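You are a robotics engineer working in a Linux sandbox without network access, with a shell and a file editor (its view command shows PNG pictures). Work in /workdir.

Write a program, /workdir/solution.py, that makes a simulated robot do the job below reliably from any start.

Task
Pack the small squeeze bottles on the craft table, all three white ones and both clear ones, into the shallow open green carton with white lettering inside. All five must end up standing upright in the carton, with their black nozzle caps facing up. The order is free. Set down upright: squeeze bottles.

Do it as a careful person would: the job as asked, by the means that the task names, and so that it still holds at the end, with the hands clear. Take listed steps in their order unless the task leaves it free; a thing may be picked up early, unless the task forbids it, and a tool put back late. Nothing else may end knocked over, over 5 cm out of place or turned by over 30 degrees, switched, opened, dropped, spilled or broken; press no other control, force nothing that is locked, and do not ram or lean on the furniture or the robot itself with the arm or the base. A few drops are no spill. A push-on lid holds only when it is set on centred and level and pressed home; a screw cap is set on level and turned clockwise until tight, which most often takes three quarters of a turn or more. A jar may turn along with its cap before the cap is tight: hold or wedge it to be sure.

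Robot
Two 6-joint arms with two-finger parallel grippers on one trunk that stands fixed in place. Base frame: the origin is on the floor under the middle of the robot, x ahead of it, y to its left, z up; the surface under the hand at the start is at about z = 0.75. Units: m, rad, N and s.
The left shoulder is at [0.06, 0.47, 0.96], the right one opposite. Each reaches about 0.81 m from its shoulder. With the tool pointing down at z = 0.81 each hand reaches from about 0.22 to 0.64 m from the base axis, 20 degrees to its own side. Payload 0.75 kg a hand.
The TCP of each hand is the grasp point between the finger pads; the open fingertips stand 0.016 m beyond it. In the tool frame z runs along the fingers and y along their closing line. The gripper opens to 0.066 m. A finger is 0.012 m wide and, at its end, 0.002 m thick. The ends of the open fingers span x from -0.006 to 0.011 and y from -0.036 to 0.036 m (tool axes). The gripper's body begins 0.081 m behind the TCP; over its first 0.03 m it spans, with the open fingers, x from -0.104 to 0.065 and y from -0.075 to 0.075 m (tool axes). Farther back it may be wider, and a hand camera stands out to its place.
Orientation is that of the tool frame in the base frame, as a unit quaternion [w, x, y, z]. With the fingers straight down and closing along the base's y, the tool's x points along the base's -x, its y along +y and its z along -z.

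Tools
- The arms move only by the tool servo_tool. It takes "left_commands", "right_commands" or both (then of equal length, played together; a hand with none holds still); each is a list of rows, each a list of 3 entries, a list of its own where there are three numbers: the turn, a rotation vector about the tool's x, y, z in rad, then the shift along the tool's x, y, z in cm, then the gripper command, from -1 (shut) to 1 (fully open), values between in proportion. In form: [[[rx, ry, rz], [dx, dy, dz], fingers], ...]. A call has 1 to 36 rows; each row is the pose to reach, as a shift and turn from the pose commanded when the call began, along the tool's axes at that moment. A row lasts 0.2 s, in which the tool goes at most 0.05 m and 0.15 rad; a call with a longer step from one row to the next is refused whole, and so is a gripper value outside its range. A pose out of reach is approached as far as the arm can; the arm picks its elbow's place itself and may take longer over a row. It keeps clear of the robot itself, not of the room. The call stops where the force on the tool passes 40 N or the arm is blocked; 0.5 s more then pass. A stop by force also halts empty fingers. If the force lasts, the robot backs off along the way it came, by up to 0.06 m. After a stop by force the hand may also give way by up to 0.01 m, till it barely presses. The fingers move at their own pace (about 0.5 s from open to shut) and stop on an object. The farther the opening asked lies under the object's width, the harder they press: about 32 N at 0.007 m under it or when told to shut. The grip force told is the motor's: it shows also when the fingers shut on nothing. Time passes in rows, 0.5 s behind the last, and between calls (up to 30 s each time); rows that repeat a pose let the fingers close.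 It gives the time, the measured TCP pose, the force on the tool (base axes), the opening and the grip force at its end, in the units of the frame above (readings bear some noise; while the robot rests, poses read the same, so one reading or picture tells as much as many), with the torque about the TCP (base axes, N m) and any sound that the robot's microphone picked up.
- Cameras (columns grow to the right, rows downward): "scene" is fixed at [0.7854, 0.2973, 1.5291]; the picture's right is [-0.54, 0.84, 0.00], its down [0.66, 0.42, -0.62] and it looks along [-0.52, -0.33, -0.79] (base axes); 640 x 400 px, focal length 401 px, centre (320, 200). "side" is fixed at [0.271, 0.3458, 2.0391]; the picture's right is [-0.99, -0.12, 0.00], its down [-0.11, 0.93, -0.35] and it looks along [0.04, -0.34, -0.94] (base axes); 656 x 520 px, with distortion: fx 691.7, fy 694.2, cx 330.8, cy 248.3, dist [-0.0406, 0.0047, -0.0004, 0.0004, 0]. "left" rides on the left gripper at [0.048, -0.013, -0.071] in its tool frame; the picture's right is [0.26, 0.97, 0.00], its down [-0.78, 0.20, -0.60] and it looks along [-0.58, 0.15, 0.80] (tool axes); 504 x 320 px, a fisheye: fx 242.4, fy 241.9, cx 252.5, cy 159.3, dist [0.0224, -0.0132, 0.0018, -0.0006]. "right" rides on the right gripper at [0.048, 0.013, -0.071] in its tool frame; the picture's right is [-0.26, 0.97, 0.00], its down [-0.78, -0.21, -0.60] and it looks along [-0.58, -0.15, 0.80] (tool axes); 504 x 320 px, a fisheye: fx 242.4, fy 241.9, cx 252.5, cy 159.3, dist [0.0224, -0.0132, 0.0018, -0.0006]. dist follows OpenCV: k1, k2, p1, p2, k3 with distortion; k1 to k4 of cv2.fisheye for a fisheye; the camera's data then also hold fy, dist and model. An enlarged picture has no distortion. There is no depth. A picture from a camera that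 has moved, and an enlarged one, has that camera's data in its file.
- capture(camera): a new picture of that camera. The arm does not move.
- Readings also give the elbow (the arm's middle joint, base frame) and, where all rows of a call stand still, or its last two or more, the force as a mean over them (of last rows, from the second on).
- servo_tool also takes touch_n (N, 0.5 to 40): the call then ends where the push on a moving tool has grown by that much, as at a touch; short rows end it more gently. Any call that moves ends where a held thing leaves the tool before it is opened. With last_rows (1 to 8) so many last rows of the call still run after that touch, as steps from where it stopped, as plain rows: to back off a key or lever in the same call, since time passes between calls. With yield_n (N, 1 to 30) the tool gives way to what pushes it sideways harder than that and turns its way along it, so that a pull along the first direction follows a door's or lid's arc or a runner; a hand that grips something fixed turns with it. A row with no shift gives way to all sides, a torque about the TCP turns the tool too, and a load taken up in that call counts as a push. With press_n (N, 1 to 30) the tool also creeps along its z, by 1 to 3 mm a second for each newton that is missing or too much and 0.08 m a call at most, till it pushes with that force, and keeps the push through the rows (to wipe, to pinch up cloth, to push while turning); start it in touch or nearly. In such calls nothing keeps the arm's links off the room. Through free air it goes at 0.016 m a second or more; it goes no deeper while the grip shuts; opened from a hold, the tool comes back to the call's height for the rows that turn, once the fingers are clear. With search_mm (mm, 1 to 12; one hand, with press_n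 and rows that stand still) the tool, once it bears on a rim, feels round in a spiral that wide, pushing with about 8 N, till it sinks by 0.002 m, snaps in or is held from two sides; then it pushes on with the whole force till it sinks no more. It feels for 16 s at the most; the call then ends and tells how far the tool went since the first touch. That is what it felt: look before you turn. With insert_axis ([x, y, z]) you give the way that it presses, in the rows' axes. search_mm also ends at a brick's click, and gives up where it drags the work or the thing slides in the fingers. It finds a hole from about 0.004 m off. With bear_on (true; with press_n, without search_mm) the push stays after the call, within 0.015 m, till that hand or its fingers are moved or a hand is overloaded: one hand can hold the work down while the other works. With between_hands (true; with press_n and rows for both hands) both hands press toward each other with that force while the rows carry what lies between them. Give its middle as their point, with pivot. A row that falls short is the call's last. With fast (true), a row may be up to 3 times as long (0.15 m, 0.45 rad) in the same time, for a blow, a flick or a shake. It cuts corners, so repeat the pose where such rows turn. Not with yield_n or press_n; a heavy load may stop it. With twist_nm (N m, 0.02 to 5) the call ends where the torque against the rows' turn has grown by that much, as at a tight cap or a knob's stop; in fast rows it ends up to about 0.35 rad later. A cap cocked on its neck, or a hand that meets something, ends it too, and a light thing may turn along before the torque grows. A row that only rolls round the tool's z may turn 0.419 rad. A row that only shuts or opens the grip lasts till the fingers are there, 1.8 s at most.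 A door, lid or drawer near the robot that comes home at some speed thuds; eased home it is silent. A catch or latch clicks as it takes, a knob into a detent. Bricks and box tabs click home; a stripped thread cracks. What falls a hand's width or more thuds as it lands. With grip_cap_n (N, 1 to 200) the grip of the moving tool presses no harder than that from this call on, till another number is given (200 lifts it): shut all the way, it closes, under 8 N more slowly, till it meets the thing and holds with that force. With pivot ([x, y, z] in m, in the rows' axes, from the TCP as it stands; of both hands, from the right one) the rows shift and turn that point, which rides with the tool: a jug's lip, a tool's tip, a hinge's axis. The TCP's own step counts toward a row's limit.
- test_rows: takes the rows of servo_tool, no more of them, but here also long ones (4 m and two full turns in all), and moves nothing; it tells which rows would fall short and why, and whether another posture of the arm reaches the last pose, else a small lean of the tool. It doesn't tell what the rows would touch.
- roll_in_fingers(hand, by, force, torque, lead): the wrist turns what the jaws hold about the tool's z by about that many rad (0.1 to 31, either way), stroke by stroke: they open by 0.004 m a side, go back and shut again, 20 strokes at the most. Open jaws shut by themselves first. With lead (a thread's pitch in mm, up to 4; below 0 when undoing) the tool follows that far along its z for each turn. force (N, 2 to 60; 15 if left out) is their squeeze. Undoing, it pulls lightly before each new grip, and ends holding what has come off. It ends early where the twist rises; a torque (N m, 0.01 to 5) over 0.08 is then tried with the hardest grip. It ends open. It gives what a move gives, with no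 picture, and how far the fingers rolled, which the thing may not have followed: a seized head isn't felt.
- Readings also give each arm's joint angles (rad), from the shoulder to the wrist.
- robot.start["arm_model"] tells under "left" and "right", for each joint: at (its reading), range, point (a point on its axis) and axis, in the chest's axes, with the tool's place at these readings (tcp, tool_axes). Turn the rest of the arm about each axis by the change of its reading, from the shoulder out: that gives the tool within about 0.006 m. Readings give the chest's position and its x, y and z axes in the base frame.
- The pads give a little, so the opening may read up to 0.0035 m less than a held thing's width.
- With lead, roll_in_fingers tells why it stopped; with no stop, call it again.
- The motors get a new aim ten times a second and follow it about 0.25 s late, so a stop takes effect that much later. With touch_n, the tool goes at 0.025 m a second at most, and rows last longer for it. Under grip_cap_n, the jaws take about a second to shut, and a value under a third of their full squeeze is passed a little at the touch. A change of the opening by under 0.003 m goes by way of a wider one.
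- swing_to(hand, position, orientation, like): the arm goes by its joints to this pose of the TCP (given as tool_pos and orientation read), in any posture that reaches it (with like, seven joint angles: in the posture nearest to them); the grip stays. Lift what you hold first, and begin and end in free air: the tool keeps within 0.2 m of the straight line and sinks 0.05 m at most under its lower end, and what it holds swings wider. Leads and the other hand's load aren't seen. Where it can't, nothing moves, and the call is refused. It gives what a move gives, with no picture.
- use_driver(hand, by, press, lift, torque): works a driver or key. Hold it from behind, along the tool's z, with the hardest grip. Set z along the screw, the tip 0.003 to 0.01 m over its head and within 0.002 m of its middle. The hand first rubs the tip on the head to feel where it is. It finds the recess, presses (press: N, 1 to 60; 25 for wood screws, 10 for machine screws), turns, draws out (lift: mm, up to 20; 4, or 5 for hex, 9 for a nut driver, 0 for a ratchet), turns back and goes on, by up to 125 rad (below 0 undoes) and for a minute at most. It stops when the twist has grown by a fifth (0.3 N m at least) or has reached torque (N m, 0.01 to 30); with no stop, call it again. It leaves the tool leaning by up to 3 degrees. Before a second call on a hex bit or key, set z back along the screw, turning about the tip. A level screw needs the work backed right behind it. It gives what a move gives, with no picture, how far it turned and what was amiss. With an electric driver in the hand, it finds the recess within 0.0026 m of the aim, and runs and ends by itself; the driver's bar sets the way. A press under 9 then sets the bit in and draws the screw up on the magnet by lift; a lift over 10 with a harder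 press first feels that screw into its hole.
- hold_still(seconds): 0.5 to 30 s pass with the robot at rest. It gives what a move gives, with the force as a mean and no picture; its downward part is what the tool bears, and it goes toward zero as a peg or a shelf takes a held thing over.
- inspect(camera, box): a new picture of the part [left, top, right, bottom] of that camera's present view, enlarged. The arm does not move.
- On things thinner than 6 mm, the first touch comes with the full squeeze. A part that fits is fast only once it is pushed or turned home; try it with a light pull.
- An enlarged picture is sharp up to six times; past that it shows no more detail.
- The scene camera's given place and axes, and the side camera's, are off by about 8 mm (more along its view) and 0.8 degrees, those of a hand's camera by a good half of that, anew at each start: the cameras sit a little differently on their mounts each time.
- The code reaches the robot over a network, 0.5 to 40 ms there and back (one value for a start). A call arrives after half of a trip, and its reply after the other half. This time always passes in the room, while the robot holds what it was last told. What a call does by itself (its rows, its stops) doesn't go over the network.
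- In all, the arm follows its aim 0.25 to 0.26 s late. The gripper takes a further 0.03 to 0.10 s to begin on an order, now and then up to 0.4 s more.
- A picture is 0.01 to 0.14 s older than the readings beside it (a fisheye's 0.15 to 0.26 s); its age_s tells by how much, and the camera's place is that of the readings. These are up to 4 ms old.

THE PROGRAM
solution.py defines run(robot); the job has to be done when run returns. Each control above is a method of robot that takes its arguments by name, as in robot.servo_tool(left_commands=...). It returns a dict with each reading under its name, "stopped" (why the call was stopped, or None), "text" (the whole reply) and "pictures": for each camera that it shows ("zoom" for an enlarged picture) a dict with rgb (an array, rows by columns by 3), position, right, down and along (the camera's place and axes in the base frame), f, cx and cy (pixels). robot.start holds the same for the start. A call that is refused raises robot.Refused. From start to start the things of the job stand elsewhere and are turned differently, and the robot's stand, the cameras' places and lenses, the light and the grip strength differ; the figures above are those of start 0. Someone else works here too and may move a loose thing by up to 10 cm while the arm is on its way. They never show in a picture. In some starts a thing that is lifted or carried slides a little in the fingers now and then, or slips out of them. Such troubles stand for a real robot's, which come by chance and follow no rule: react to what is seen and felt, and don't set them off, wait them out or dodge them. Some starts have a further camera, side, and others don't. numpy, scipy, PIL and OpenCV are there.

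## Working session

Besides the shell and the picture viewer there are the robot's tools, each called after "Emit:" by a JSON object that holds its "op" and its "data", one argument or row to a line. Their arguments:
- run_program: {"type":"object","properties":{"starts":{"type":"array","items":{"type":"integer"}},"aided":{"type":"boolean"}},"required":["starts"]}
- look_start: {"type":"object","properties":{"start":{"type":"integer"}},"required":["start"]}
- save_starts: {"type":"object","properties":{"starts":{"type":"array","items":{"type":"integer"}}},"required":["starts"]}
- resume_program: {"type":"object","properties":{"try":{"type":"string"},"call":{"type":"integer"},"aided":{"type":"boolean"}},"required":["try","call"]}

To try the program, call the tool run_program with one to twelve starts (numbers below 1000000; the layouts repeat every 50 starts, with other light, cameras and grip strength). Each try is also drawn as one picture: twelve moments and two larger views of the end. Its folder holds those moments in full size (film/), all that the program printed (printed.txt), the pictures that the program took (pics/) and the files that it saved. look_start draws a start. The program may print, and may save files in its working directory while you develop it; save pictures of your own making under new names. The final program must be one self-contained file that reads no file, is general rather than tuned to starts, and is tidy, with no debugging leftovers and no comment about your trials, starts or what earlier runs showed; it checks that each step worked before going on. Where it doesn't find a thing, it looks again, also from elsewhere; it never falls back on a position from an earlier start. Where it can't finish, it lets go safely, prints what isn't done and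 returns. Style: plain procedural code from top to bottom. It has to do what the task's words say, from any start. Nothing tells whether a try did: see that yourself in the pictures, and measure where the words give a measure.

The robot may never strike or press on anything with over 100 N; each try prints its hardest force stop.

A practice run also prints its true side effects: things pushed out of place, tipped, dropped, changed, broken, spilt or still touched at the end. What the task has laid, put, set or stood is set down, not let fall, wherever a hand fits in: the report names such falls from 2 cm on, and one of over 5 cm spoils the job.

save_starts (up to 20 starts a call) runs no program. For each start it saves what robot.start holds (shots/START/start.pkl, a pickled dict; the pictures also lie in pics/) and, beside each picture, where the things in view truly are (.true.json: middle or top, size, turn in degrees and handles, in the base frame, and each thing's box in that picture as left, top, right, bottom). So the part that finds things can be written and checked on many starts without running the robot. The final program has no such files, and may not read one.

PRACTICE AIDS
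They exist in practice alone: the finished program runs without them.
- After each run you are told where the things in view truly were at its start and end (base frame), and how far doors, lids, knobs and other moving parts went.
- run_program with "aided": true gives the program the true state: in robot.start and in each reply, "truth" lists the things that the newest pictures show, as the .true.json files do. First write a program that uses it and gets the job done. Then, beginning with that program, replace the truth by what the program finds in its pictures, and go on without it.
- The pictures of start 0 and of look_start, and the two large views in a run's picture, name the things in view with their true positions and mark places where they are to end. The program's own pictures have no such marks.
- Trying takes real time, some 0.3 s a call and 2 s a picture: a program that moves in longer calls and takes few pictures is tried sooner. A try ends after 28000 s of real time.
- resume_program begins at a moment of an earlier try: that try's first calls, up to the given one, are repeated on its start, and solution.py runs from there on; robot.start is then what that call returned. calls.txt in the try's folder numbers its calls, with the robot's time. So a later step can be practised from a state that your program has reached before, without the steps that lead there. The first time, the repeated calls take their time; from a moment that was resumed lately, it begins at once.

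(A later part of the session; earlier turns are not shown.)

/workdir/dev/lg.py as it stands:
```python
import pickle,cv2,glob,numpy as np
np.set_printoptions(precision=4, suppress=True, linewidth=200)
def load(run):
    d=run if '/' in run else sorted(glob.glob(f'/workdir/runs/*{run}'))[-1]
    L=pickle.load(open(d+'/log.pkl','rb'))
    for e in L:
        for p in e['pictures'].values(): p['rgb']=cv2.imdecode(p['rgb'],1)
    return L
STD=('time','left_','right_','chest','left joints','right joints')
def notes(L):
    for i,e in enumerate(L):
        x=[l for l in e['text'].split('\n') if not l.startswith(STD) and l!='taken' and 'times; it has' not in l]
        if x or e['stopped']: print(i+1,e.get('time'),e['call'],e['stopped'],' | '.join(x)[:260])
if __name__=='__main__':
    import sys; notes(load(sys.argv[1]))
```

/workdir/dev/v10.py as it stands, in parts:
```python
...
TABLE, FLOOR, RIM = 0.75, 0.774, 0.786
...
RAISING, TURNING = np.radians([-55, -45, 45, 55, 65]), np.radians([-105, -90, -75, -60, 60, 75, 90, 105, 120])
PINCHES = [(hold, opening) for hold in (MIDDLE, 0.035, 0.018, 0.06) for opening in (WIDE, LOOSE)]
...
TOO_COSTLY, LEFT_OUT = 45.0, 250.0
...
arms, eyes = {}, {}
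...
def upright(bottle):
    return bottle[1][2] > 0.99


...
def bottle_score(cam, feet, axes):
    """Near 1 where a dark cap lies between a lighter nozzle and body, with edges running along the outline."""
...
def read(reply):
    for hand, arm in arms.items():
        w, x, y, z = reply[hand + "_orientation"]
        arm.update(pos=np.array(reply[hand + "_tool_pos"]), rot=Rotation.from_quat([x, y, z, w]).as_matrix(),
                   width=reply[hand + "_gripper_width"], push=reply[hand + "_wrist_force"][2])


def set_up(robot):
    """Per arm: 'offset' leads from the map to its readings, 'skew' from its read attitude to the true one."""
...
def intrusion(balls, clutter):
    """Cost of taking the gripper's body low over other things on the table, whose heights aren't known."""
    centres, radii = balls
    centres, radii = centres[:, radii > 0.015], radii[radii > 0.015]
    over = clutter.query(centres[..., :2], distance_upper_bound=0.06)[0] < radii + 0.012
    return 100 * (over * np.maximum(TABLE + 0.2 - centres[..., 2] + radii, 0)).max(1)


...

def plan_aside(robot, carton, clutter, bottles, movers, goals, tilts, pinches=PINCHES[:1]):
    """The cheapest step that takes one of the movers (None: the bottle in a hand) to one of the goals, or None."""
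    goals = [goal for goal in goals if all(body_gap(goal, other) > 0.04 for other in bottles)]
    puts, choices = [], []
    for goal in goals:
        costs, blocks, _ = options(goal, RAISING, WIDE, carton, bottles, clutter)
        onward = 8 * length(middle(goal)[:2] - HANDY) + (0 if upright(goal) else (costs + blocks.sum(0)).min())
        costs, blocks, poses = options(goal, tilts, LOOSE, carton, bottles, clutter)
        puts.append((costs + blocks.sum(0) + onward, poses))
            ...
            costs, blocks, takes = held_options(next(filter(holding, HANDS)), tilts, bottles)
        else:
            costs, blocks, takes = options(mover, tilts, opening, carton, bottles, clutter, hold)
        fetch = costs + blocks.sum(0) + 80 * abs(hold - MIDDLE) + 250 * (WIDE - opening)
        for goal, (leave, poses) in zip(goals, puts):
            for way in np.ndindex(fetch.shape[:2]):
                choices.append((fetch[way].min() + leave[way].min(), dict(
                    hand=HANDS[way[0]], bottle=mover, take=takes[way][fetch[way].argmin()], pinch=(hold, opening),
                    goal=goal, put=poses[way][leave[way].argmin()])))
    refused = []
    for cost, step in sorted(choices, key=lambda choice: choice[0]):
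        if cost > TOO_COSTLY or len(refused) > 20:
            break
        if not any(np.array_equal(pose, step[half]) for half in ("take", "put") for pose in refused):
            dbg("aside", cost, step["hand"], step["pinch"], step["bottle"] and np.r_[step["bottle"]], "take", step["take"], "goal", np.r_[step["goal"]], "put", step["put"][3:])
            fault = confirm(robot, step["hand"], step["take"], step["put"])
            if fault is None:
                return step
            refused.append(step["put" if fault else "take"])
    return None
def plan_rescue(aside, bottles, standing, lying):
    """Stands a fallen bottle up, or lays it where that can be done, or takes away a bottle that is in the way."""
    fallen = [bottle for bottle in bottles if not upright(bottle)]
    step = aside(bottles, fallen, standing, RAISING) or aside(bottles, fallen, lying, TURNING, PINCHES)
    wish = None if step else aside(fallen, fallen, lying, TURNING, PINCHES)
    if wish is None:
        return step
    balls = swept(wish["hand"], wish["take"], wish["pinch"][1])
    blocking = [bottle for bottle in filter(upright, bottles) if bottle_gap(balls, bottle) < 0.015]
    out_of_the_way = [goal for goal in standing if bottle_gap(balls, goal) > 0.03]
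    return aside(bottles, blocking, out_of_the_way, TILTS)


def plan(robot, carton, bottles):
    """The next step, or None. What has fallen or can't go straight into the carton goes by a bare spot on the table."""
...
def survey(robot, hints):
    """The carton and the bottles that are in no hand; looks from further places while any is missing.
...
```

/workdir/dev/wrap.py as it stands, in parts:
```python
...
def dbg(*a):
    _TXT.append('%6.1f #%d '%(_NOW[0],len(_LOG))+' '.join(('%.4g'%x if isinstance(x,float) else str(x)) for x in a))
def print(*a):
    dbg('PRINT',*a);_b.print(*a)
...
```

View /workdir/m.png

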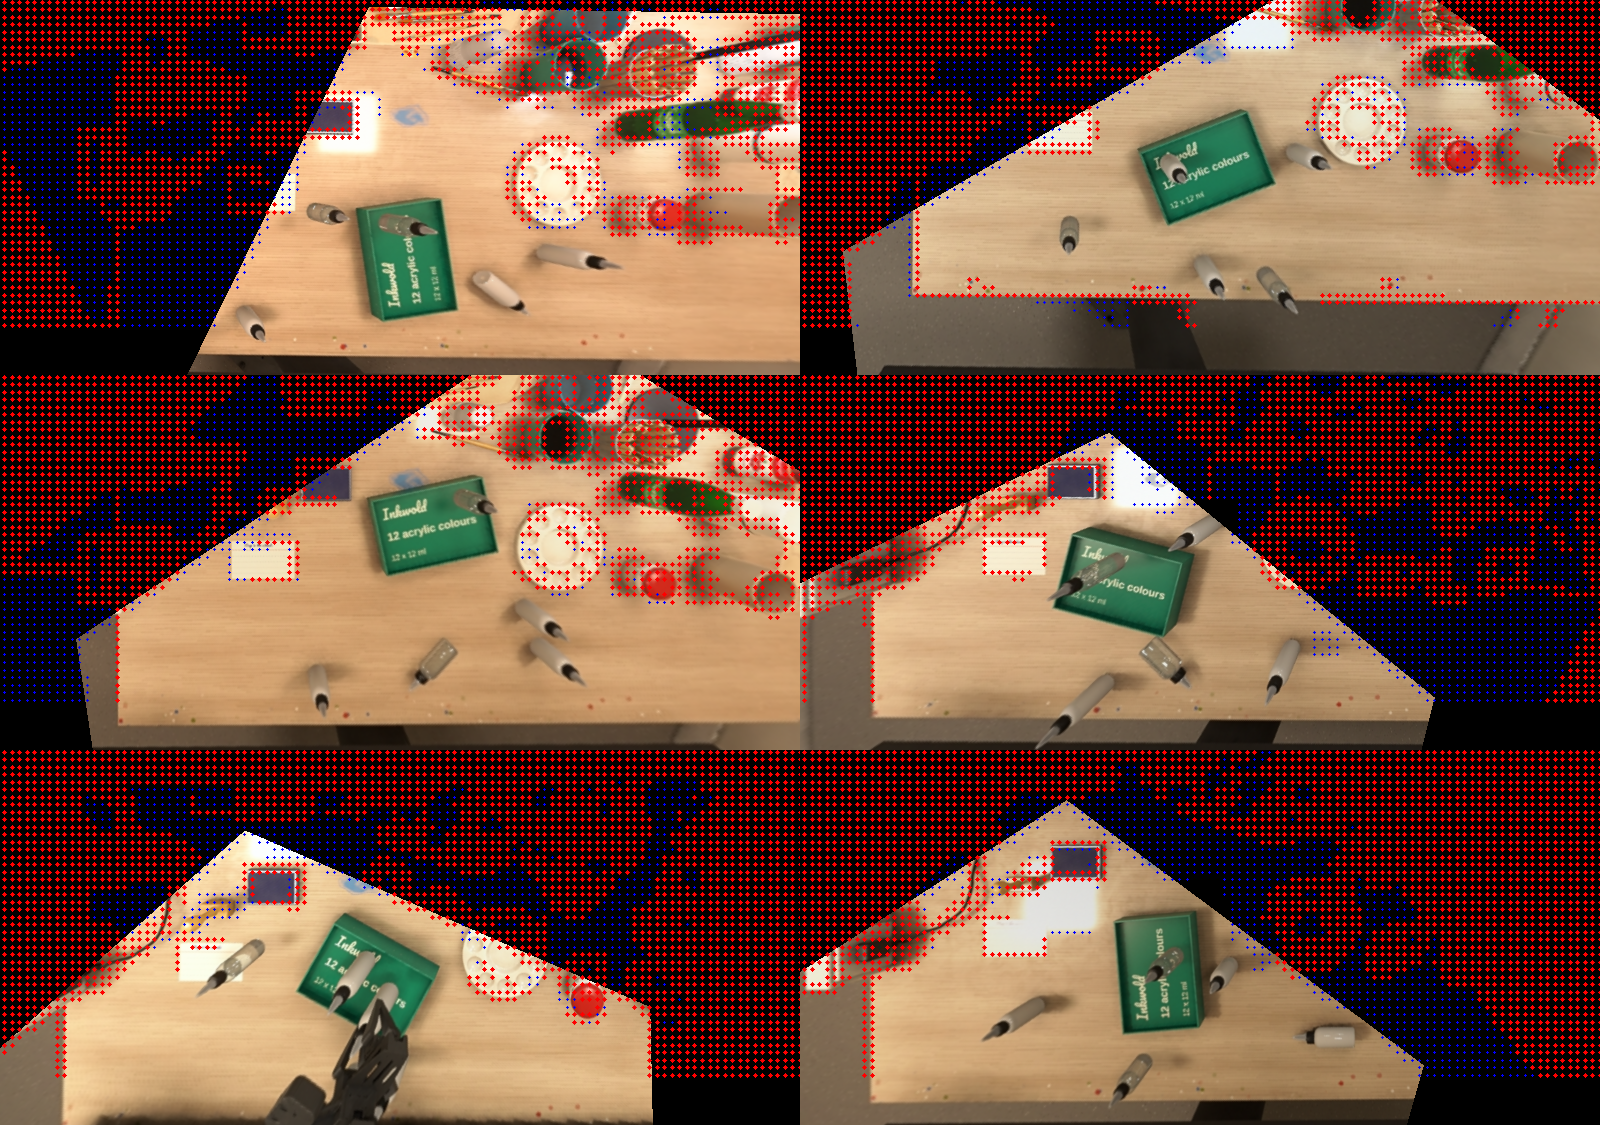

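```bash
cd /workdir; sed -n 159,235p runs/031_start620/dbg.txt | cut -c1-230
```

```text
 221.5 #138 aside 10.4 right (0.05, 0.06) [ 0.2711 -0.1999  0.7681 -0.619  -0.7843 -0.0408] take [ 0.2418 -0.237   0.7732  0.9027  0.      0.0409] goal [ 0.4669 -0.2138  0.768  -0.7374  0.6755  0.    ] put [-0.7416  0.0046  0.    
 234.4 #140 move right [ 0.2899 -0.4698  1.0601  0.      0.      0.    ] err [-4.  -0.1 -0.8] F [-10.6, -0.8, -6.1] w 0.06 
 236.9 #141 move right [ 0.2194 -0.303   0.985   0.9027  0.      0.0409] err [ 0.3 -0.9  5.6] F [1.9, -0.3, 7.2] w 0.06 
 237.9 #142 move right [ 0.2194 -0.303   0.925   0.9027  0.      0.0409] err [1.1 2.6 6.3] F [1.2, 0.4, 7.7] w 0.06 
 237.9 #143 watch scene 0.498 0.9378 0.9063 [(array([0.478 , 0.171 , 0.7499]), array([0., 0., 1.])), (array([ 0.3963, -0.2882,  0.7498]), array([0., 0., 1.])), (array([0.2734, 0.3123, 0.7499]), array([0., 0., 1.]))]
 237.9 #143 DISTURBED [0.3879 0.0025 0.1476]
 237.9 #143 PICK FAILED
 240.0 #144 move right [ 0.2194 -0.303   1.      0.9027  0.      0.0409] err [-0.6 -0.1 -6. ] F [-0.7, 1.9, -8.0] w 0.06 
 242.5 #145 move right [ 0.2899 -0.4698  1.0601  0.      0.      0.    ] err [-2.9  0.8 -1. ] F [-8.1, 1.4, -6.1] w 0.0658 
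 245.2 #146 move right [ 0.1743 -0.6693  1.0601 -1.05    0.      0.    ] err [-0.9  2.7 -4.8] F [-3.4, 9.8, -6.0] w 0.0658 
 245.2 #148 carton scene [0.3877 0.0025 0.1469] 0.9383 side [0.388  0.0024 0.1504] 0.7505
 245.2 #148 bottle scene [0.478  0.1709 0.7498]  0.8878 0.8878
 245.2 #148 bottle scene [ 0.3963 -0.2882  0.7498]  0.8795 0.8795
 245.2 #148 bottle scene [0.2736 0.3125 0.7499]  0.8432 0.8432
 245.2 #148 bottle scene [0.459  0.0425 0.7738]  0.7811 0.7811
 245.2 #148 bottle scene [ 0.3516 -0.1476  0.768 ] [-0.6173 -0.7858 -0.0389] 0.7274 0.7274
 245.2 #149 aside 17.43 right (0.05, 0.06) [ 0.3516 -0.1476  0.768  -0.6173 -0.7858 -0.0389] take [ 0.3183 -0.1931  0.773   0.9153  0.2613  0.6511] goal [ 0.48 -0.18  0.75  0.    0.    1.  ] put [-1.2287  0.     -0.9599]
 258.6 #151 move right [ 0.2899 -0.4698  1.0601  0.      0.      0.    ] err [-3.1 -0.5 -0.9] F [-10.1, -1.0, -6.3] w 0.06 
 262.9 #152 move right [ 0.2588 -0.375   0.985   0.9153  0.2613  0.6511] err [1.1 1.  4.4] F [0.1, 1.9, 5.9] w 0.06 
 263.8 #153 move right [ 0.2588 -0.375   0.925   0.9153  0.2613  0.6511] err [2.4 1.6 5.4] F [0.8, -3.3, 7.5] w 0.06 
 263.8 #154 watch scene 0.6963 0.9328 0.9078 
 265.8 #156 look 0.05 tcp [ 0.261  -0.373   0.9291] [33.  9. 27.][-1.5  1.6 -4.1] 0.85 [32.  8. 28.][-1.4  1.5 -3.9] 0.86 [ 20.  26. -39.][-1.   1.6 10.6] 0.16
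 265.8 #156 PICK FAILED
 267.4 #157 move right [ 0.2588 -0.375   1.      0.9153  0.2613  0.6511] err [ 0.1  1.  -4.9] F [2.8, 2.2, -8.7] w 0.06 
 271.7 #158 move right [ 0.2899 -0.4698  1.0601  0.      0.      0.    ] err [-2.9  0.9 -1.4] F [-9.3, 1.7, -9.4] w 0.0658 
 274.4 #159 move right [ 0.1743 -0.6693  1.0601 -1.05    0.      0.    ] err [-1.4  2.4 -5. ] F [-3.9, 9.8, -5.5] w 0.0658 
 274.4 #161 carton scene [0.3875 0.0026 0.1461] 0.9405 side [0.3877 0.0024 0.145 ] 0.7513
 274.4 #161 bottle scene [0.478  0.171  0.7498]  0.8878 0.8878
 274.4 #161 bottle scene [ 0.3962 -0.2882  0.7498]  0.8782 0.8782
 274.4 #161 bottle scene [0.2735 0.3123 0.7499]  0.8422 0.8422
 274.4 #161 bottle scene [0.4588 0.0423 0.7739]  0.7813 0.7813
 274.4 #161 bottle scene [ 0.3519 -0.1477  0.7678] [-0.6194 -0.7844 -0.0327] 0.7323 0.7323
 274.4 #162 aside 21.39 right (0.05, 0.06) [ 0.3519 -0.1477  0.7678 -0.6194 -0.7844 -0.0327] take [ 0.3185 -0.1931  0.7732  0.9111  0.2614  0.6447] goal [ 0.48 -0.18  0.75  0.    0.    1.  ] put [-1.2287  0.     -0.9599]
 287.6 #164 move right [ 0.2899 -0.4698  1.0601  0.      0.      0.    ] err [-3.9 -1.1 -1. ] F [-11.0, -0.1, -7.2] w 0.0603 
 291.9 #165 move right [ 0.2594 -0.3733  0.985   0.9111  0.2614  0.6447] err [ 1.  -0.   3.8] F [0.4, 0.8, 6.2] w 0.0603 
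 292.9 #166 move right [ 0.2594 -0.3733  0.925   0.9111  0.2614  0.6447] err [2.2 0.8 5.1] F [1.8, -0.9, 6.0] w 0.0603 
 292.9 #167 watch scene 0.4066 0.938 0.9081 
 295.0 #169 look 0.05 tcp [ 0.2618 -0.3726  0.9286] [32.  9. 26.][-1.2  1.3 -4.3] 0.85 [39. 17. 25.][ -0.7   4.6 -16.8] 0.48 [31.  8. 27.][-1.2  1.4 -4.1] 0.85 [ 23.  24. -39.][-3.6  4.6 13.2] 0.16
 295.0 #169 PICK FAILED
 296.6 #170 move right [ 0.2594 -0.3733  1.      0.9111  0.2614  0.6447] err [-1.   0.5 -3.9] F [1.5, 2.3, -8.1] w 0.0603 
 301.0 #171 move right [ 0.2899 -0.4698  1.0601  0.      0.      0.    ] err [-2.1  1.  -0.8] F [-9.0, 2.1, -8.0] w 0.0658 
 303.7 #172 move right [ 0.1743 -0.6693  1.0601 -1.05    0.      0.    ] err [-1.7  3.  -5.3] F [-3.7, 9.3, -6.6] w 0.0658 
 303.7 #174 carton scene [0.3879 0.0025 0.1475] 0.9379 side [0.3878 0.0026 0.1459] 0.7474
 303.7 #174 bottle scene [0.4779 0.1709 0.7499]  0.8878 0.8878
 303.7 #174 bottle scene [ 0.3961 -0.2887  0.7497]  0.8775 0.8775
 303.7 #174 bottle scene [0.2733 0.3122 0.7499]  0.8434 0.8434
 303.7 #174 bottle scene [0.4589 0.0424 0.7738]  0.7831 0.7831
 303.7 #174 bottle scene [ 0.3519 -0.1477  0.7679] [-0.6201 -0.7836 -0.0365] 0.7311 0.7311
 303.7 #175 aside 31.37 right (0.05, 0.06) [ 0.3519 -0.1477  0.7679 -0.6201 -0.7836 -0.0365] take [ 0.3184 -0.1931  0.7731  0.9111  0.2613  0.6487] goal [ 0.48 -0.18  0.75  0.    0.    1.  ] put [-1.2287  0.     -0.9599]
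 317.1 #177 move right [ 0.2899 -0.4698  1.0601  0.      0.      0.    ] err [-3.9 -1.1  0.7] F [-10.5, -0.9, -6.5] w 0.0598 
 321.4 #178 move right [ 0.2585 -0.3741  0.985   0.9111  0.2613  0.6487] err [ 2.  -0.2  4.3] F [1.9, 3.3, 4.7] w 0.0598 
 322.3 #179 move right [ 0.2585 -0.3741  0.925   0.9111  0.2613  0.6487] err [2.5 0.6 6.5] F [1.3, -2.4, 7.3] w 0.0598 
 322.3 #180 watch scene 0.2334 0.9386 0.9067 
 324.5 #182 look 0.05 tcp [ 0.2604 -0.3734  0.9298] [32.  8. 27.][-1.2  1.4 -4.1] 0.86 [40. 16. 25.][ -1.3   5.3 -16.8] 0.52 [33. 10. 27.][-1.2  1.4 -4.6] 0.85 [ 17.  14. -33.][-3.   4.6 15.5] 0.16
 324.5 #182 PICK FAILED
 326.2 #183 move right [ 0.2585 -0.3741  1.      0.9111  0.2613  0.6487] err [-0.7  1.1 -3.4] F [1.9, -0.8, -8.4] w 0.0598 
 330.5 #184 move right [ 0.2899 -0.4698  1.0601  0.      0.      0.    ] err [-2.7  0.8 -0.5] F [-9.3, 1.7, -8.5] w 0.0659 
 333.3 #185 move right [ 0.1743 -0.6693  1.0601 -1.05    0.      0.    ] err [-0.6  4.  -5.7] F [-2.6, 8.3, -6.9] w 0.0659 
 333.3 #187 carton scene [0.3878 0.0025 0.1473] 0.9369 side [0.3877 0.0024 0.1485] 0.7516
 333.3 #187 bottle scene [0.4779 0.1709 0.7499]  0.8881 0.8881
 333.3 #187 bottle scene [ 0.3963 -0.2882  0.7498]  0.88 0.88
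 333.3 #187 bottle scene [0.2736 0.3123 0.7499]  0.844 0.844
 333.3 #187 bottle scene [0.4589 0.0425 0.7738]  0.7818 0.7818
 333.3 #187 bottle scene [ 0.3519 -0.1476  0.768 ] [-0.6176 -0.7856 -0.037 ] 0.7233 0.7233
 333.3 #188 aside 13.37 right (0.05, 0.06) [ 0.3519 -0.1476  0.768  -0.6176 -0.7856 -0.037 ] take [ 0.3227 -0.1848  0.7732  0.9046 -0.0003  0.037 ] goal [ 0.5169 -0.2138  0.768  -0.7374  0.6755  0.    ] put [-0.7416  0.005   0.   
 347.0 #190 move right [ 0.2899 -0.4698  1.0601  0.      0.      0.    ] err [-4.1 -1.1 -1.4] F [-10.4, -0.9, -6.4] w 0.0597 
 349.6 #191 move right [ 0.3007 -0.2504  0.985   0.9046 -0.0003  0.037 ] err [-1.  -2.5  2.8] F [-8.6, -9.2, -2.5] w 0.0597 
 350.5 #192 move right [ 0.3007 -0.2504  0.925   0.9046 -0.0003  0.037 ] err [3.6 1.8 9.4] F [1.1, 1.0, 6.4] w 0.0597 
 350.5 #193 watch scene 0.2018 0.9375 0.9075 
 352.5 #195 look 0.05 tcp [ 0.3038 -0.2487  0.9331] [-2. 20.  6.][ 0.8 -0.2 -4.2] 0.92 [-2. 20.  6.][ 0.9 -0.3 -4.3] 0.92 [-2. 20.  6.][ 0.7 -0.3 -3.4] 0.92 [-2. 20.  6.][ 0.9 -0.3 -4.5] 0.92 [  3.   7. -21.][ 3.6 -2.5  5.3] 0.14
 354.2 #196 move right [ 0.3309 -0.1911  0.925   0.9175 -0.0012  0.0968] err [ 0.7 -2.4  4.1] F [-9.4, -10.6, -3.2] w 0.0597 
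 355.7 #197 move right [ 0.3354 -0.1854  0.8448  0.9175 -0.0012  0.0968] err [4.2 1.7 7.2] F [2.3, 2.7, 6.5] w 0.0597 
 356.8 #199 look 0.016 tcp [ 0.3395 -0.1839  0.8516] [  0. -10.  -2.][-0.5  0.4  0.3] 0.43 [ 0. -9. -2.][-0.3  0.3 -0.1] 0.43
 358.1 #200 move right [ 0.3336 -0.1838  0.8031  0.9175 -0.0012  0.0968] err [5.5 1.4 7.9] F [3.4, 2.8, 4.9] w 0.0597 
 359.1 #202 look 0.01 tcp [ 0.3389 -0.1824  0.8105] [  0. -13.  -2.][-0.7  0.4  1.4] 0.46 [ 7. -7.  5.][-5.6  5.1 -1. ] 0.10
 361.3 #203 move right [ 0.3346 -0.1811  0.7677  0.9175 -0.0012  0.0968] err [4.3 1.  5.9] F [0.0, -2.3, 5.8] w 0.0597 
 362.4 #205 look 0.01 tcp [ 0.3389 -0.18    0.7733] [  2. -12.  -1.][-0.9  0.6  1.2] 0.27 [-6. -7. 10.][ 1.2 -0.  -4.8] 0.16
```

```bash
cd /workdir; cat > t71.py <<'E'
import sys,pickle,types,time,re,glob;sys.path.insert(0,'dev')
import numpy as np
from lg import load
V=types.ModuleType('v');exec(open('dev/v10.py').read(),V.__dict__)
last=[]
V.dbg=lambda *a:last.append(a) if a[0]=='aside' else None
np.set_printoptions(precision=2,suppress=True,linewidth=220)
V.align_arms=lambda *a:None
V.lookouts=lambda r:iter(())
V.reachable=lambda *a:True
V.zoomed_score=lambda r,cam,b:V.bottle_score(cam,b[0][None],b[1][None])[0]
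fc=V.find_clutter
for run in sys.argv[1:]:
    txt=open(sorted(glob.glob(f'runs/*{run}'))[-1]+'/dbg.txt').read()
    ks=[int(m) for m in re.findall(r'#(\d+) aside',txt)]
    if not ks: continue
    L=load(run);seen=[]
    for k in ks:
        i=[i for i in range(1,k) if 'scene' in L[i]['pictures'] and 'side' in L[i+1]['pictures']][-1]
        class R:
            start=L[0]
            def capture(camera): return L[i+(camera=='side')]
        V.set_up(R);V.arms['left']['failures']=[np.zeros(6)]
        c,B=V.survey(R,[])
        F=[b for b in B if not V.upright(b)]
        if not F or any(np.linalg.norm(F[0][0]-s)<0.02 for s in seen): continue
        seen.append(F[0][0])
        print(run,k,len(B),'fallen',np.r_[F[0]])
        for name,f in (('none ',lambda *a:None),('both ',fc),('scene',lambda cams,*a:fc(cams[:1],*a))):
            V.find_clutter=f;last.clear();t=time.process_time();s=V.plan(R,c,B)
            a=last[-1] if last else None
            print('   ',name,'%.1fs'%(time.process_time()-t),None if not a else ('%.1f'%a[1],a[2],a[3],'take',a[6],'goal',a[8],'put',a[10]),flush=True)
E
(python t71.py 031_start620 031_start623 031_start626 > o1.txt 2>&1 &  python t71.py 031_start628 031_start631 031_start633 > o2.txt 2>&1; wait); cat o1.txt o2.txt | sed 's/array//g' | cut -c1-200
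```

```text
031_start620 138 5 fallen [ 0.35 -0.15  0.77 -0.62 -0.78 -0.04]
    none  1.0s ('10.3', 'right', (0.05, 0.06), 'take', ([ 0.32, -0.18,  0.77,  0.9 , -0.  ,  0.04]), 'goal', ([ 0.52, -0.21,  0.77, -0.74,  0.68,  0.  ]), 'put', ([-0.74,  0.  ,  0.  ]))
    both  1.2s ('19.9', 'right', (0.06, 0.06), 'take', ([ 0.31, -0.2 ,  0.77, -2.23, -0.26, -0.57]), 'goal', ([ 0.52, -0.21,  0.77, -0.74,  0.68,  0.  ]), 'put', ([ 2.4 , -0.  , -0.52]))
    scene 1.2s ('19.9', 'right', (0.06, 0.06), 'take', ([ 0.31, -0.2 ,  0.77, -2.23, -0.26, -0.57]), 'goal', ([ 0.52, -0.21,  0.77, -0.74,  0.68,  0.  ]), 'put', ([ 2.4 , -0.  , -0.52]))
031_start620 232 5 fallen [ 0.51 -0.21  0.76 -0.71  0.7   0.03]
    none  0.3s ('8.1', 'right', (0.05, 0.06), 'take', ([ 0.46, -0.17,  0.77,  2.37, -0.  , -0.58]), 'goal', ([ 0.33, -0.18,  0.75,  0.  ,  0.  ,  1.  ]), 'put', ([-0.49,  0.  ,  0.96]))
    both  0.4s ('8.1', 'right', (0.05, 0.06), 'take', ([ 0.46, -0.17,  0.77,  2.37, -0.  , -0.58]), 'goal', ([ 0.33, -0.18,  0.75,  0.  ,  0.  ,  1.  ]), 'put', ([-0.49,  0.  ,  0.96]))
    scene 0.4s ('8.1', 'right', (0.05, 0.06), 'take', ([ 0.46, -0.17,  0.77,  2.37, -0.  , -0.58]), 'goal', ([ 0.33, -0.18,  0.75,  0.  ,  0.  ,  1.  ]), 'put', ([-0.49,  0.  ,  0.96]))
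031_start620 402 5 fallen [ 0.35 -0.34  0.77  0.38 -0.93  0.01]
    none  0.5s ('6.1', 'right', (0.05, 0.06), 'take', ([ 0.38, -0.4 ,  0.77, -1.18,  0.  , -0.77]), 'goal', ([ 0.33, -0.18,  0.75,  0.  ,  0.  ,  1.  ]), 'put', ([-0.23,  0.  ,  0.79]))
    both  0.6s ('22.2', 'right', (0.05, 0.06), 'take', ([ 0.37, -0.39,  0.77, -1.18,  0.26, -0.42]), 'goal', ([ 0.43, -0.18,  0.75,  0.  ,  0.  ,  1.  ]), 'put', ([-0.38,  0.  ,  1.13]))
    scene 0.6s ('22.7', 'right', (0.05, 0.06), 'take', ([ 0.38, -0.39,  0.77, -1.18,  0.  , -0.42]), 'goal', ([ 0.43, -0.18,  0.75,  0.  ,  0.  ,  1.  ]), 'put', ([-0.38,  0.  ,  1.13]))
031_start623 107 5 fallen [ 0.37 -0.27  0.77 -0.53 -0.85 -0.01]
    none  0.4s ('9.4', 'right', (0.05, 0.06), 'take', ([ 0.34, -0.32,  0.77, -2.13,  0.  , -0.62]), 'goal', ([0.38, 0.  , 0.75, 0.  , 0.  , 1.  ]), 'put', ([-0.07,  0.  ,  0.96]))
    both  0.5s ('24.0', 'right', (0.05, 0.06), 'take', ([ 0.34, -0.32,  0.77,  1.01,  0.26,  0.62]), 'goal', ([0.38, 0.06, 0.75, 0.  , 0.  , 1.  ]), 'put', ([-1.07,  0.  , -0.96]))
    scene 0.5s ('24.0', 'right', (0.05, 0.06), 'take', ([ 0.34, -0.32,  0.77,  1.01,  0.26,  0.62]), 'goal', ([0.38, 0.06, 0.75, 0.  , 0.  , 1.  ]), 'put', ([-1.07,  0.  , -0.96]))
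031_start623 284 5 fallen [ 0.43  0.29  0.77 -0.69 -0.73 -0.  ]
    none  0.4s ('6.0', 'left', (0.05, 0.06), 'take', ([ 0.39,  0.24,  0.77, -2.33,  0.  , -0.79]), 'goal', ([0.38, 0.12, 0.75, 0.  , 0.  , 1.  ]), 'put', ([-1.88,  0.  ,  0.79]))
    both  0.5s ('23.3', 'left', (0.05, 0.06), 'take', ([ 0.39,  0.24,  0.77, -2.33,  0.  , -0.61]), 'goal', ([0.38, 0.12, 0.75, 0.  , 0.  , 1.  ]), 'put', ([-2.14,  0.  ,  0.96]))
    scene 0.5s ('23.3', 'left', (0.05, 0.06), 'take', ([ 0.39,  0.24,  0.77, -2.33,  0.  , -0.61]), 'goal', ([0.38, 0.12, 0.75, 0.  , 0.  , 1.  ]), 'put', ([-2.14,  0.  ,  0.96]))
031_start626 109 5 fallen [ 0.46 -0.07  0.77 -0.45 -0.89 -0.02]
    none  3.3s ('8.3', 'right', (0.05, 0.06), 'take', ([ 0.44, -0.11,  0.77, -2.04,  0.  , -0.02]), 'goal', ([ 0.37, -0.09,  0.77, -0.74,  0.68,  0.  ]), 'put', ([ 2.4, -0. , -0. ]))
    both  4.0s ('8.3', 'right', (0.05, 0.06), 'take', ([ 0.44, -0.11,  0.77, -2.04,  0.  , -0.02]), 'goal', ([ 0.37, -0.09,  0.77, -0.74,  0.68,  0.  ]), 'put', ([ 2.4, -0. , -0. ]))
    scene 4.1s ('8.3', 'right', (0.05, 0.06), 'take', ([ 0.44, -0.11,  0.77, -2.04,  0.  , -0.02]), 'goal', ([ 0.37, -0.09,  0.77, -0.74,  0.68,  0.  ]), 'put', ([ 2.4, -0. , -0. ]))
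031_start626 154 5 fallen [ 0.37 -0.09  0.77 -0.74  0.67 -0.  ]
    none  0.7s ('6.3', 'right', (0.05, 0.06), 'take', ([ 0.33, -0.05,  0.77,  2.4 , -0.  , -0.44]), 'goal', ([0.38, 0.06, 0.75, 0.  , 0.  , 1.  ]), 'put', ([2.07, 0.  , 1.13]))
    both  0.8s ('6.4', 'right', (0.05, 0.06), 'take', ([ 0.33, -0.05,  0.77,  2.4 , -0.  , -0.44]), 'goal', ([0.43, 0.  , 0.75, 0.  , 0.  , 1.  ]), 'put', ([-0.14,  0.  ,  1.13]))
    scene 0.8s ('6.4', 'right', (0.05, 0.06), 'take', ([ 0.33, -0.05,  0.77,  2.4 , -0.  , -0.44]), 'goal', ([0.43, 0.  , 0.75, 0.  , 0.  , 1.  ]), 'put', ([-0.14,  0.  ,  1.13]))
031_start626 364 5 fallen [ 0.29  0.15  0.77 -0.32 -0.95 -0.  ]
    none  1.0s ('6.3', 'left', (0.05, 0.06), 'take', ([ 0.27,  0.1 ,  0.77, -1.89,  0.  , -0.44]), 'goal', ([0.38, 0.  , 0.75, 0.  , 0.  , 1.  ]), 'put', ([-2.02,  0.  ,  1.13]))
    both  1.3s ('6.7', 'left', (0.05, 0.06), 'take', ([ 0.27,  0.1 ,  0.77, -1.89,  0.  , -0.44]), 'goal', ([0.43, 0.  , 0.75, 0.  , 0.  , 1.  ]), 'put', ([0.14, 0.  , 1.13]))
    scene 1.3s ('6.7', 'left', (0.05, 0.06), 'take', ([ 0.27,  0.1 ,  0.77, -1.89,  0.  , -0.44]), 'goal', ([0.43, 0.  , 0.75, 0.  , 0.  , 1.  ]), 'put', ([0.14, 0.  , 1.13]))
031_start626 447 5 fallen [ 0.4   0.    0.77  0.36  0.93 -0.01]
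    none  1.0s ('6.0', 'left', (0.05, 0.06), 'take', ([ 0.42,  0.06,  0.77,  1.2 , -0.  , -0.79]), 'goal', ([ 0.38, -0.06,  0.75,  0.  ,  0.  ,  1.  ]), 'put', ([-1.55, -0.  ,  0.79]))
    both  1.2s ('9.9', 'left', (0.05, 0.06), 'take', ([ 0.42,  0.06,  0.77,  1.2 , -0.27, -0.44]), 'goal', ([0.33, 0.06, 0.75, 0.  , 0.  , 1.  ]), 'put', ([-1.77,  0.  ,  1.13]))
    scene 1.2s ('9.9', 'left', (0.05, 0.06), 'take', ([ 0.42,  0.06,  0.77,  1.2 , -0.27, -0.44]), 'goal', ([0.33, 0.06, 0.75, 0.  , 0.  , 1.  ]), 'put', ([-1.77,  0.  ,  1.13]))
031_start628 134 5 fallen [ 0.34  0.27  0.77 -0.22 -0.98  0.02]
    none  2.0s ('8.3', 'left', (0.05, 0.06), 'take', ([ 0.33,  0.23,  0.77, -1.79,  0.  ,  0.54]), 'goal', ([ 0.37,  0.09,  0.77, -0.74, -0.68,  0.  ]), 'put', ([-2.4 ,  0.  ,  0.52]))
    both  2.4s ('8.3', 'left', (0.05, 0.06), 'take', ([ 0.33,  0.23,  0.77, -1.79,  0.  ,  0.54]), 'goal', ([ 0.37,  0.09,  0.77, -0.74, -0.68,  0.  ]), 'put', ([-2.4 ,  0.  ,  0.52]))
    scene 2.3s ('8.3', 'left', (0.05, 0.06), 'take', ([ 0.33,  0.23,  0.77, -1.79,  0.  ,  0.54]), 'goal', ([ 0.37,  0.09,  0.77, -0.74, -0.68,  0.  ]), 'put', ([-2.4 ,  0.  ,  0.52]))
031_start628 194 5 fallen [ 0.38  0.09  0.77 -0.73 -0.68 -0.  ]
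    none  0.4s ('7.0', 'left', (0.05, 0.06), 'take', ([ 0.33,  0.05,  0.77, -2.39,  0.  , -0.44]), 'goal', ([ 0.43, -0.06,  0.75,  0.  ,  0.  ,  1.  ]), 'put', ([-0.18,  0.  ,  1.13]))
    both  0.5s ('7.0', 'left', (0.05, 0.06), 'take', ([ 0.33,  0.05,  0.77, -2.39,  0.  , -0.44]), 'goal', ([ 0.43, -0.06,  0.75,  0.  ,  0.  ,  1.  ]), 'put', ([-0.18,  0.  ,  1.13]))
    scene 0.4s ('7.0', 'left', (0.05, 0.06), 'take', ([ 0.33,  0.05,  0.77, -2.39,  0.  , -0.44]), 'goal', ([ 0.43, -0.06,  0.75,  0.  ,  0.  ,  1.  ]), 'put', ([-0.18,  0.  ,  1.13]))
031_start628 369 5 fallen [ 0.36 -0.19  0.76  0.09  1.   -0.01]
    none  0.6s ('8.1', 'left', (0.05, 0.06), 'take', ([ 0.36, -0.12,  0.77,  1.48, -0.  , -0.79]), 'goal', ([0.33, 0.  , 0.75, 0.  , 0.  , 1.  ]), 'put', ([-1.83,  0.  ,  0.79]))
    both  0.7s ('8.1', 'left', (0.05, 0.06), 'take', ([ 0.36, -0.12,  0.77,  1.48, -0.  , -0.79]), 'goal', ([0.33, 0.  , 0.75, 0.  , 0.  , 1.  ]), 'put', ([-1.83,  0.  ,  0.79]))
    scene 0.7s ('8.1', 'left', (0.05, 0.06), 'take', ([ 0.36, -0.12,  0.77,  1.48, -0.  , -0.79]), 'goal', ([0.33, 0.  , 0.75, 0.  , 0.  , 1.  ]), 'put', ([-1.83,  0.  ,  0.79]))
031_start631 104 5 fallen [ 0.27 -0.2   0.77  0.37  0.93  0.  ]
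    none  0.3s ('9.3', 'right', (0.05, 0.06), 'take', ([ 0.29, -0.15,  0.77,  1.19, -0.  , -0.43]), 'goal', ([ 0.33, -0.3 ,  0.75,  0.  ,  0.  ,  1.  ]), 'put', ([2.13, 0.  , 1.13]))
    both  0.4s ('10.8', 'right', (0.05, 0.06), 'take', ([ 0.29, -0.15,  0.77,  1.19, -0.  , -0.43]), 'goal', ([ 0.33, -0.3 ,  0.75,  0.  ,  0.  ,  1.  ]), 'put', ([-1.27,  0.  ,  1.13]))
    scene 0.4s ('10.8', 'right', (0.05, 0.06), 'take', ([ 0.29, -0.15,  0.77,  1.19, -0.  , -0.43]), 'goal', ([ 0.33, -0.3 ,  0.75,  0.  ,  0.  ,  1.  ]), 'put', ([-1.27,  0.  ,  1.13]))
031_start633 110 5 fallen [ 0.27 -0.11  0.77 -0.82  0.58 -0.01]
    none  1.6s ('8.2', 'right', (0.05, 0.06), 'take', ([ 0.24, -0.08,  0.78,  2.52, -0.  ,  0.51]), 'goal', ([ 0.33, -0.29,  0.77, -0.03,  1.  ,  0.  ]), 'put', ([ 1.6 , -0.  ,  0.52]))
    both  2.0s ('8.2', 'right', (0.05, 0.06), 'take', ([ 0.24, -0.08,  0.78,  2.52, -0.  ,  0.51]), 'goal', ([ 0.33, -0.29,  0.77, -0.03,  1.  ,  0.  ]), 'put', ([ 1.6 , -0.  ,  0.52]))
    scene 1.9s ('9.4', 'right', (0.018, 0.06), 'take', ([ 0.26, -0.1 ,  0.78,  2.52, -0.  , -0.01]), 'goal', ([ 0.28, -0.29,  0.77, -0.03,  1.  ,  0.  ]), 'put', ([ 1.6, -0. , -0. ]))
031_start633 154 5 fallen [ 0.34 -0.31  0.77 -0.01  1.   -0.02]
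    none  0.3s ('6.0', 'right', (0.05, 0.06), 'take', ([ 0.33, -0.25,  0.77,  1.58, -0.  , -0.63]), 'goal', ([ 0.28, -0.06,  0.75,  0.  ,  0.  ,  1.  ]), 'put', ([ 2.39, -0.  ,  0.96]))
    both  0.4s ('6.2', 'right', (0.05, 0.06), 'take', ([ 0.33, -0.25,  0.77,  1.58, -0.  , -0.63]), 'goal', ([ 0.38, -0.12,  0.75,  0.  ,  0.  ,  1.  ]), 'put', ([-0.22,  0.  ,  0.96]))
    scene 0.4s ('8.2', 'right', (0.05, 0.06), 'take', ([ 0.33, -0.24,  0.77,  1.58, -0.26, -0.81]), 'goal', ([ 0.28, -0.06,  0.75,  0.  ,  0.  ,  1.  ]), 'put', ([ 1.86, -0.  ,  0.79]))
031_start633 331 5 fallen [ 0.43  0.32  0.77 -0.19  0.98 -0.01]
    none  0.6s ('6.2', 'left', (0.05, 0.06), 'take', ([ 0.42,  0.38,  0.77,  1.76, -0.  , -0.8 ]), 'goal', ([0.28, 0.  , 0.75, 0.  , 0.  , 1.  ]), 'put', ([-2.18,  0.  ,  0.79]))
    both  0.7s ('10.7', 'left', (0.05, 0.06), 'take', ([ 0.42,  0.38,  0.77,  1.76, -0.27, -0.62]), 'goal', ([ 0.28, -0.06,  0.75,  0.  ,  0.  ,  1.  ]), 'put', ([-2.22,  0.  ,  0.96]))
    scene 0.8s ('10.7', 'left', (0.05, 0.06), 'take', ([ 0.42,  0.38,  0.77,  1.76, -0.27, -0.62]), 'goal', ([ 0.28, -0.06,  0.75,  0.  ,  0.  ,  1.  ]), 'put', ([-2.22,  0.  ,  0.96]))
```

```bash
cd /workdir; python - <<'E'
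s=open('dev/v10.py').read()
def rep(a,b):
    global s
    assert s.count(a)==1,(a,s.count(a))
    s=s.replace(a,b)
rep('''    return 100 * (over * np.maximum(TABLE + 0.2 - centres[..., 2] + radii, 0)).max(1)
''','''    return (over * np.maximum(TABLE + 0.2 - centres[..., 2] + radii, 0) / 0.065).max(1) ** 3
''')
rep('''def plan_aside(robot, carton, clutter, bottles, movers, goals, tilts, pinches=PINCHES[:1]):''','''def plan_aside(robot, carton, clutter, bottles, movers, goals, tilts, pinches=PINCHES[:1], limit=TOO_COSTLY):''')
rep('''                    goal=goal, put=poses[way][leave[way].argmin()])))''','''                    goal=goal, put=poses[way][leave[way].argmin()], effort=fetch[way].min())))''')
rep('''        if cost > TOO_COSTLY or len(refused) > 20:''','''        if cost > limit or len(refused) > 20:''')
rep('''    """Stands a fallen bottle up, or lays it where that can be done, or takes away a bottle that is in the way."""''','''    """Stands a fallen bottle up, or lays it where that is easier, or takes away a bottle that is in the way."""''')
rep('''    step = aside(bottles, fallen, standing, RAISING) or aside(bottles, fallen, lying, TURNING, PINCHES)
''','''    step = aside(bottles, fallen, standing, RAISING)
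    step = aside(bottles, fallen, lying, TURNING, PINCHES, step["effort"] - 3 if step else TOO_COSTLY) or step
''')
open('dev/v10.py','w').write(s)
E
(python t71.py 031_start620 031_start623 031_start626 > o1.txt 2>&1 &  python t71.py 031_start628 031_start631 031_start633 018_start516 > o2.txt 2>&1; wait); cat o1.txt o2.txt | sed 's/array//g' | grep -v "^    scene" | tr -d "'()" | cut -c1-170
```

```text
031_start620 138 5 fallen [ 0.35 -0.15  0.77 -0.62 -0.78 -0.04]
    none  0.9s 10.3, right, 0.05, 0.06, take, [ 0.32, -0.18,  0.77,  0.9 , -0.  ,  0.04], goal, [ 0.52, -0.21,  0.77, -0.74,  0.68,  0.  ], put, [-0.74,  0.  ,  0.  ]
    both  1.1s 15.8, right, 0.035, 0.06, take, [ 0.33, -0.18,  0.77,  0.9 , -0.  ,  0.3 ], goal, [ 0.52, -0.21,  0.77, -0.74,  0.68,  0.  ], put, [-0.74,  0.  ,  0.26]
031_start620 232 5 fallen [ 0.51 -0.21  0.76 -0.71  0.7   0.03]
    none  1.5s 8.1, right, 0.05, 0.06, take, [ 0.46, -0.17,  0.77,  2.37, -0.  , -0.58], goal, [ 0.33, -0.18,  0.75,  0.  ,  0.  ,  1.  ], put, [-0.49,  0.  ,  0.96]
    both  1.7s 8.1, right, 0.05, 0.06, take, [ 0.46, -0.17,  0.77,  2.37, -0.  , -0.58], goal, [ 0.33, -0.18,  0.75,  0.  ,  0.  ,  1.  ], put, [-0.49,  0.  ,  0.96]
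031_start620 402 5 fallen [ 0.35 -0.34  0.77  0.38 -0.93  0.01]
    none  2.3s 6.1, right, 0.05, 0.06, take, [ 0.38, -0.4 ,  0.77, -1.18,  0.  , -0.77], goal, [ 0.33, -0.18,  0.75,  0.  ,  0.  ,  1.  ], put, [-0.23,  0.  ,  0.79]
    both  2.8s 5.9, right, 0.05, 0.06, take, [ 0.37, -0.39,  0.78, -1.18,  0.  ,  0.01], goal, [ 0.33, -0.23,  0.77, -0.03,  1.  ,  0.  ], put, [ 1.6, -0. , -0. ]
031_start623 107 5 fallen [ 0.37 -0.27  0.77 -0.53 -0.85 -0.01]
    none  1.5s 9.4, right, 0.05, 0.06, take, [ 0.34, -0.32,  0.77, -2.13,  0.  , -0.62], goal, [0.38, 0.  , 0.75, 0.  , 0.  , 1.  ], put, [-0.07,  0.  ,  0.96]
    both  1.9s 17.9, right, 0.05, 0.06, take, [ 0.34, -0.32,  0.77,  1.01,  0.26,  0.62], goal, [0.38, 0.06, 0.75, 0.  , 0.  , 1.  ], put, [-1.07,  0.  , -0.96]
031_start623 284 5 fallen [ 0.43  0.29  0.77 -0.69 -0.73 -0.  ]
    none  1.8s 6.0, left, 0.05, 0.06, take, [ 0.39,  0.24,  0.77, -2.33,  0.  , -0.79], goal, [0.38, 0.12, 0.75, 0.  , 0.  , 1.  ], put, [-1.88,  0.  ,  0.79]
    both  2.3s 9.4, left, 0.05, 0.06, take, [ 0.4 ,  0.25,  0.78, -2.33,  0.  ,  0.26], goal, [ 0.52,  0.21,  0.77, -0.74, -0.68,  0.  ], put, [-2.4 ,  0.  ,  0.26]
031_start626 109 5 fallen [ 0.46 -0.07  0.77 -0.45 -0.89 -0.02]
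    none  3.6s 8.3, right, 0.05, 0.06, take, [ 0.44, -0.11,  0.77, -2.04,  0.  , -0.02], goal, [ 0.37, -0.09,  0.77, -0.74,  0.68,  0.  ], put, [ 2.4, -0. , -0. ]
    both  4.3s 8.3, right, 0.05, 0.06, take, [ 0.44, -0.11,  0.77, -2.04,  0.  , -0.02], goal, [ 0.37, -0.09,  0.77, -0.74,  0.68,  0.  ], put, [ 2.4, -0. , -0. ]
031_start626 154 5 fallen [ 0.37 -0.09  0.77 -0.74  0.67 -0.  ]
    none  2.3s 6.3, right, 0.05, 0.06, take, [ 0.33, -0.05,  0.77,  2.4 , -0.  , -0.44], goal, [0.38, 0.06, 0.75, 0.  , 0.  , 1.  ], put, [2.07, 0.  , 1.13]
    both  2.8s 6.4, right, 0.05, 0.06, take, [ 0.33, -0.05,  0.77,  2.4 , -0.  , -0.44], goal, [0.43, 0.  , 0.75, 0.  , 0.  , 1.  ], put, [-0.14,  0.  ,  1.13]
031_start626 364 5 fallen [ 0.29  0.15  0.77 -0.32 -0.95 -0.  ]
    none  5.5s 6.3, left, 0.05, 0.06, take, [ 0.27,  0.1 ,  0.77, -1.89,  0.  , -0.44], goal, [0.38, 0.  , 0.75, 0.  , 0.  , 1.  ], put, [-2.02,  0.  ,  1.13]
    both  6.5s 6.7, left, 0.05, 0.06, take, [ 0.27,  0.1 ,  0.77, -1.89,  0.  , -0.44], goal, [0.43, 0.  , 0.75, 0.  , 0.  , 1.  ], put, [0.14, 0.  , 1.13]
031_start626 447 5 fallen [ 0.4   0.    0.77  0.36  0.93 -0.01]
    none  5.1s 6.0, left, 0.05, 0.06, take, [ 0.42,  0.06,  0.77,  1.2 , -0.  , -0.79], goal, [ 0.38, -0.06,  0.75,  0.  ,  0.  ,  1.  ], put, [-1.55, -0.  ,  0.79]
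    both  6.1s 9.6, left, 0.05, 0.06, take, [ 0.42,  0.06,  0.77,  1.2 , -0.  , -0.44], goal, [0.33, 0.06, 0.75, 0.  , 0.  , 1.  ], put, [-1.77,  0.  ,  1.13]
031_start628 134 5 fallen [ 0.34  0.27  0.77 -0.22 -0.98  0.02]
    none  1.8s 8.3, left, 0.05, 0.06, take, [ 0.33,  0.23,  0.77, -1.79,  0.  ,  0.54], goal, [ 0.37,  0.09,  0.77, -0.74, -0.68,  0.  ], put, [-2.4 ,  0.  ,  0.52]
    both  2.2s 8.3, left, 0.05, 0.06, take, [ 0.33,  0.23,  0.77, -1.79,  0.  ,  0.54], goal, [ 0.37,  0.09,  0.77, -0.74, -0.68,  0.  ], put, [-2.4 ,  0.  ,  0.52]
031_start628 194 5 fallen [ 0.38  0.09  0.77 -0.73 -0.68 -0.  ]
    none  1.2s 7.0, left, 0.05, 0.06, take, [ 0.33,  0.05,  0.77, -2.39,  0.  , -0.44], goal, [ 0.43, -0.06,  0.75,  0.  ,  0.  ,  1.  ], put, [-0.18,  0.  ,  1.13]
    both  1.5s 7.0, left, 0.05, 0.06, take, [ 0.33,  0.05,  0.77, -2.39,  0.  , -0.44], goal, [ 0.43, -0.06,  0.75,  0.  ,  0.  ,  1.  ], put, [-0.18,  0.  ,  1.13]
031_start628 369 5 fallen [ 0.36 -0.19  0.76  0.09  1.   -0.01]
    none  2.5s 8.1, left, 0.05, 0.06, take, [ 0.36, -0.12,  0.77,  1.48, -0.  , -0.79], goal, [0.33, 0.  , 0.75, 0.  , 0.  , 1.  ], put, [-1.83,  0.  ,  0.79]
    both  3.0s 8.1, left, 0.05, 0.06, take, [ 0.36, -0.12,  0.77,  1.48, -0.  , -0.79], goal, [0.33, 0.  , 0.75, 0.  , 0.  , 1.  ], put, [-1.83,  0.  ,  0.79]
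031_start631 104 5 fallen [ 0.27 -0.2   0.77  0.37  0.93  0.  ]
    none  1.5s 9.3, right, 0.05, 0.06, take, [ 0.29, -0.15,  0.77,  1.19, -0.  , -0.43], goal, [ 0.33, -0.3 ,  0.75,  0.  ,  0.  ,  1.  ], put, [2.13, 0.  , 1.13]
    both  1.7s 10.8, right, 0.05, 0.06, take, [ 0.29, -0.15,  0.77,  1.19, -0.  , -0.43], goal, [ 0.33, -0.3 ,  0.75,  0.  ,  0.  ,  1.  ], put, [-1.27,  0.  ,  1.13]
031_start633 110 5 fallen [ 0.27 -0.11  0.77 -0.82  0.58 -0.01]
    none  1.5s 8.2, right, 0.05, 0.06, take, [ 0.24, -0.08,  0.78,  2.52, -0.  ,  0.51], goal, [ 0.33, -0.29,  0.77, -0.03,  1.  ,  0.  ], put, [ 1.6 , -0.  ,  0.52]
    both  1.8s 8.2, right, 0.05, 0.06, take, [ 0.24, -0.08,  0.78,  2.52, -0.  ,  0.51], goal, [ 0.33, -0.29,  0.77, -0.03,  1.  ,  0.  ], put, [ 1.6 , -0.  ,  0.52]
031_start633 154 5 fallen [ 0.34 -0.31  0.77 -0.01  1.   -0.02]
    none  1.1s 6.0, right, 0.05, 0.06, take, [ 0.33, -0.25,  0.77,  1.58, -0.  , -0.63], goal, [ 0.28, -0.06,  0.75,  0.  ,  0.  ,  1.  ], put, [ 2.39, -0.  ,  0.96]
    both  1.3s 6.2, right, 0.05, 0.06, take, [ 0.33, -0.25,  0.77,  1.58, -0.  , -0.63], goal, [ 0.38, -0.12,  0.75,  0.  ,  0.  ,  1.  ], put, [-0.22,  0.  ,  0.96]
031_start633 331 5 fallen [ 0.43  0.32  0.77 -0.19  0.98 -0.01]
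    none  3.2s 6.2, left, 0.05, 0.06, take, [ 0.42,  0.38,  0.77,  1.76, -0.  , -0.8 ], goal, [0.28, 0.  , 0.75, 0.  , 0.  , 1.  ], put, [-2.18,  0.  ,  0.79]
    both  3.8s 9.3, left, 0.05, 0.06, take, [ 0.42,  0.38,  0.77,  1.76, -0.27, -0.62], goal, [ 0.28, -0.06,  0.75,  0.  ,  0.  ,  1.  ], put, [-2.22,  0.  ,  0.96]
```

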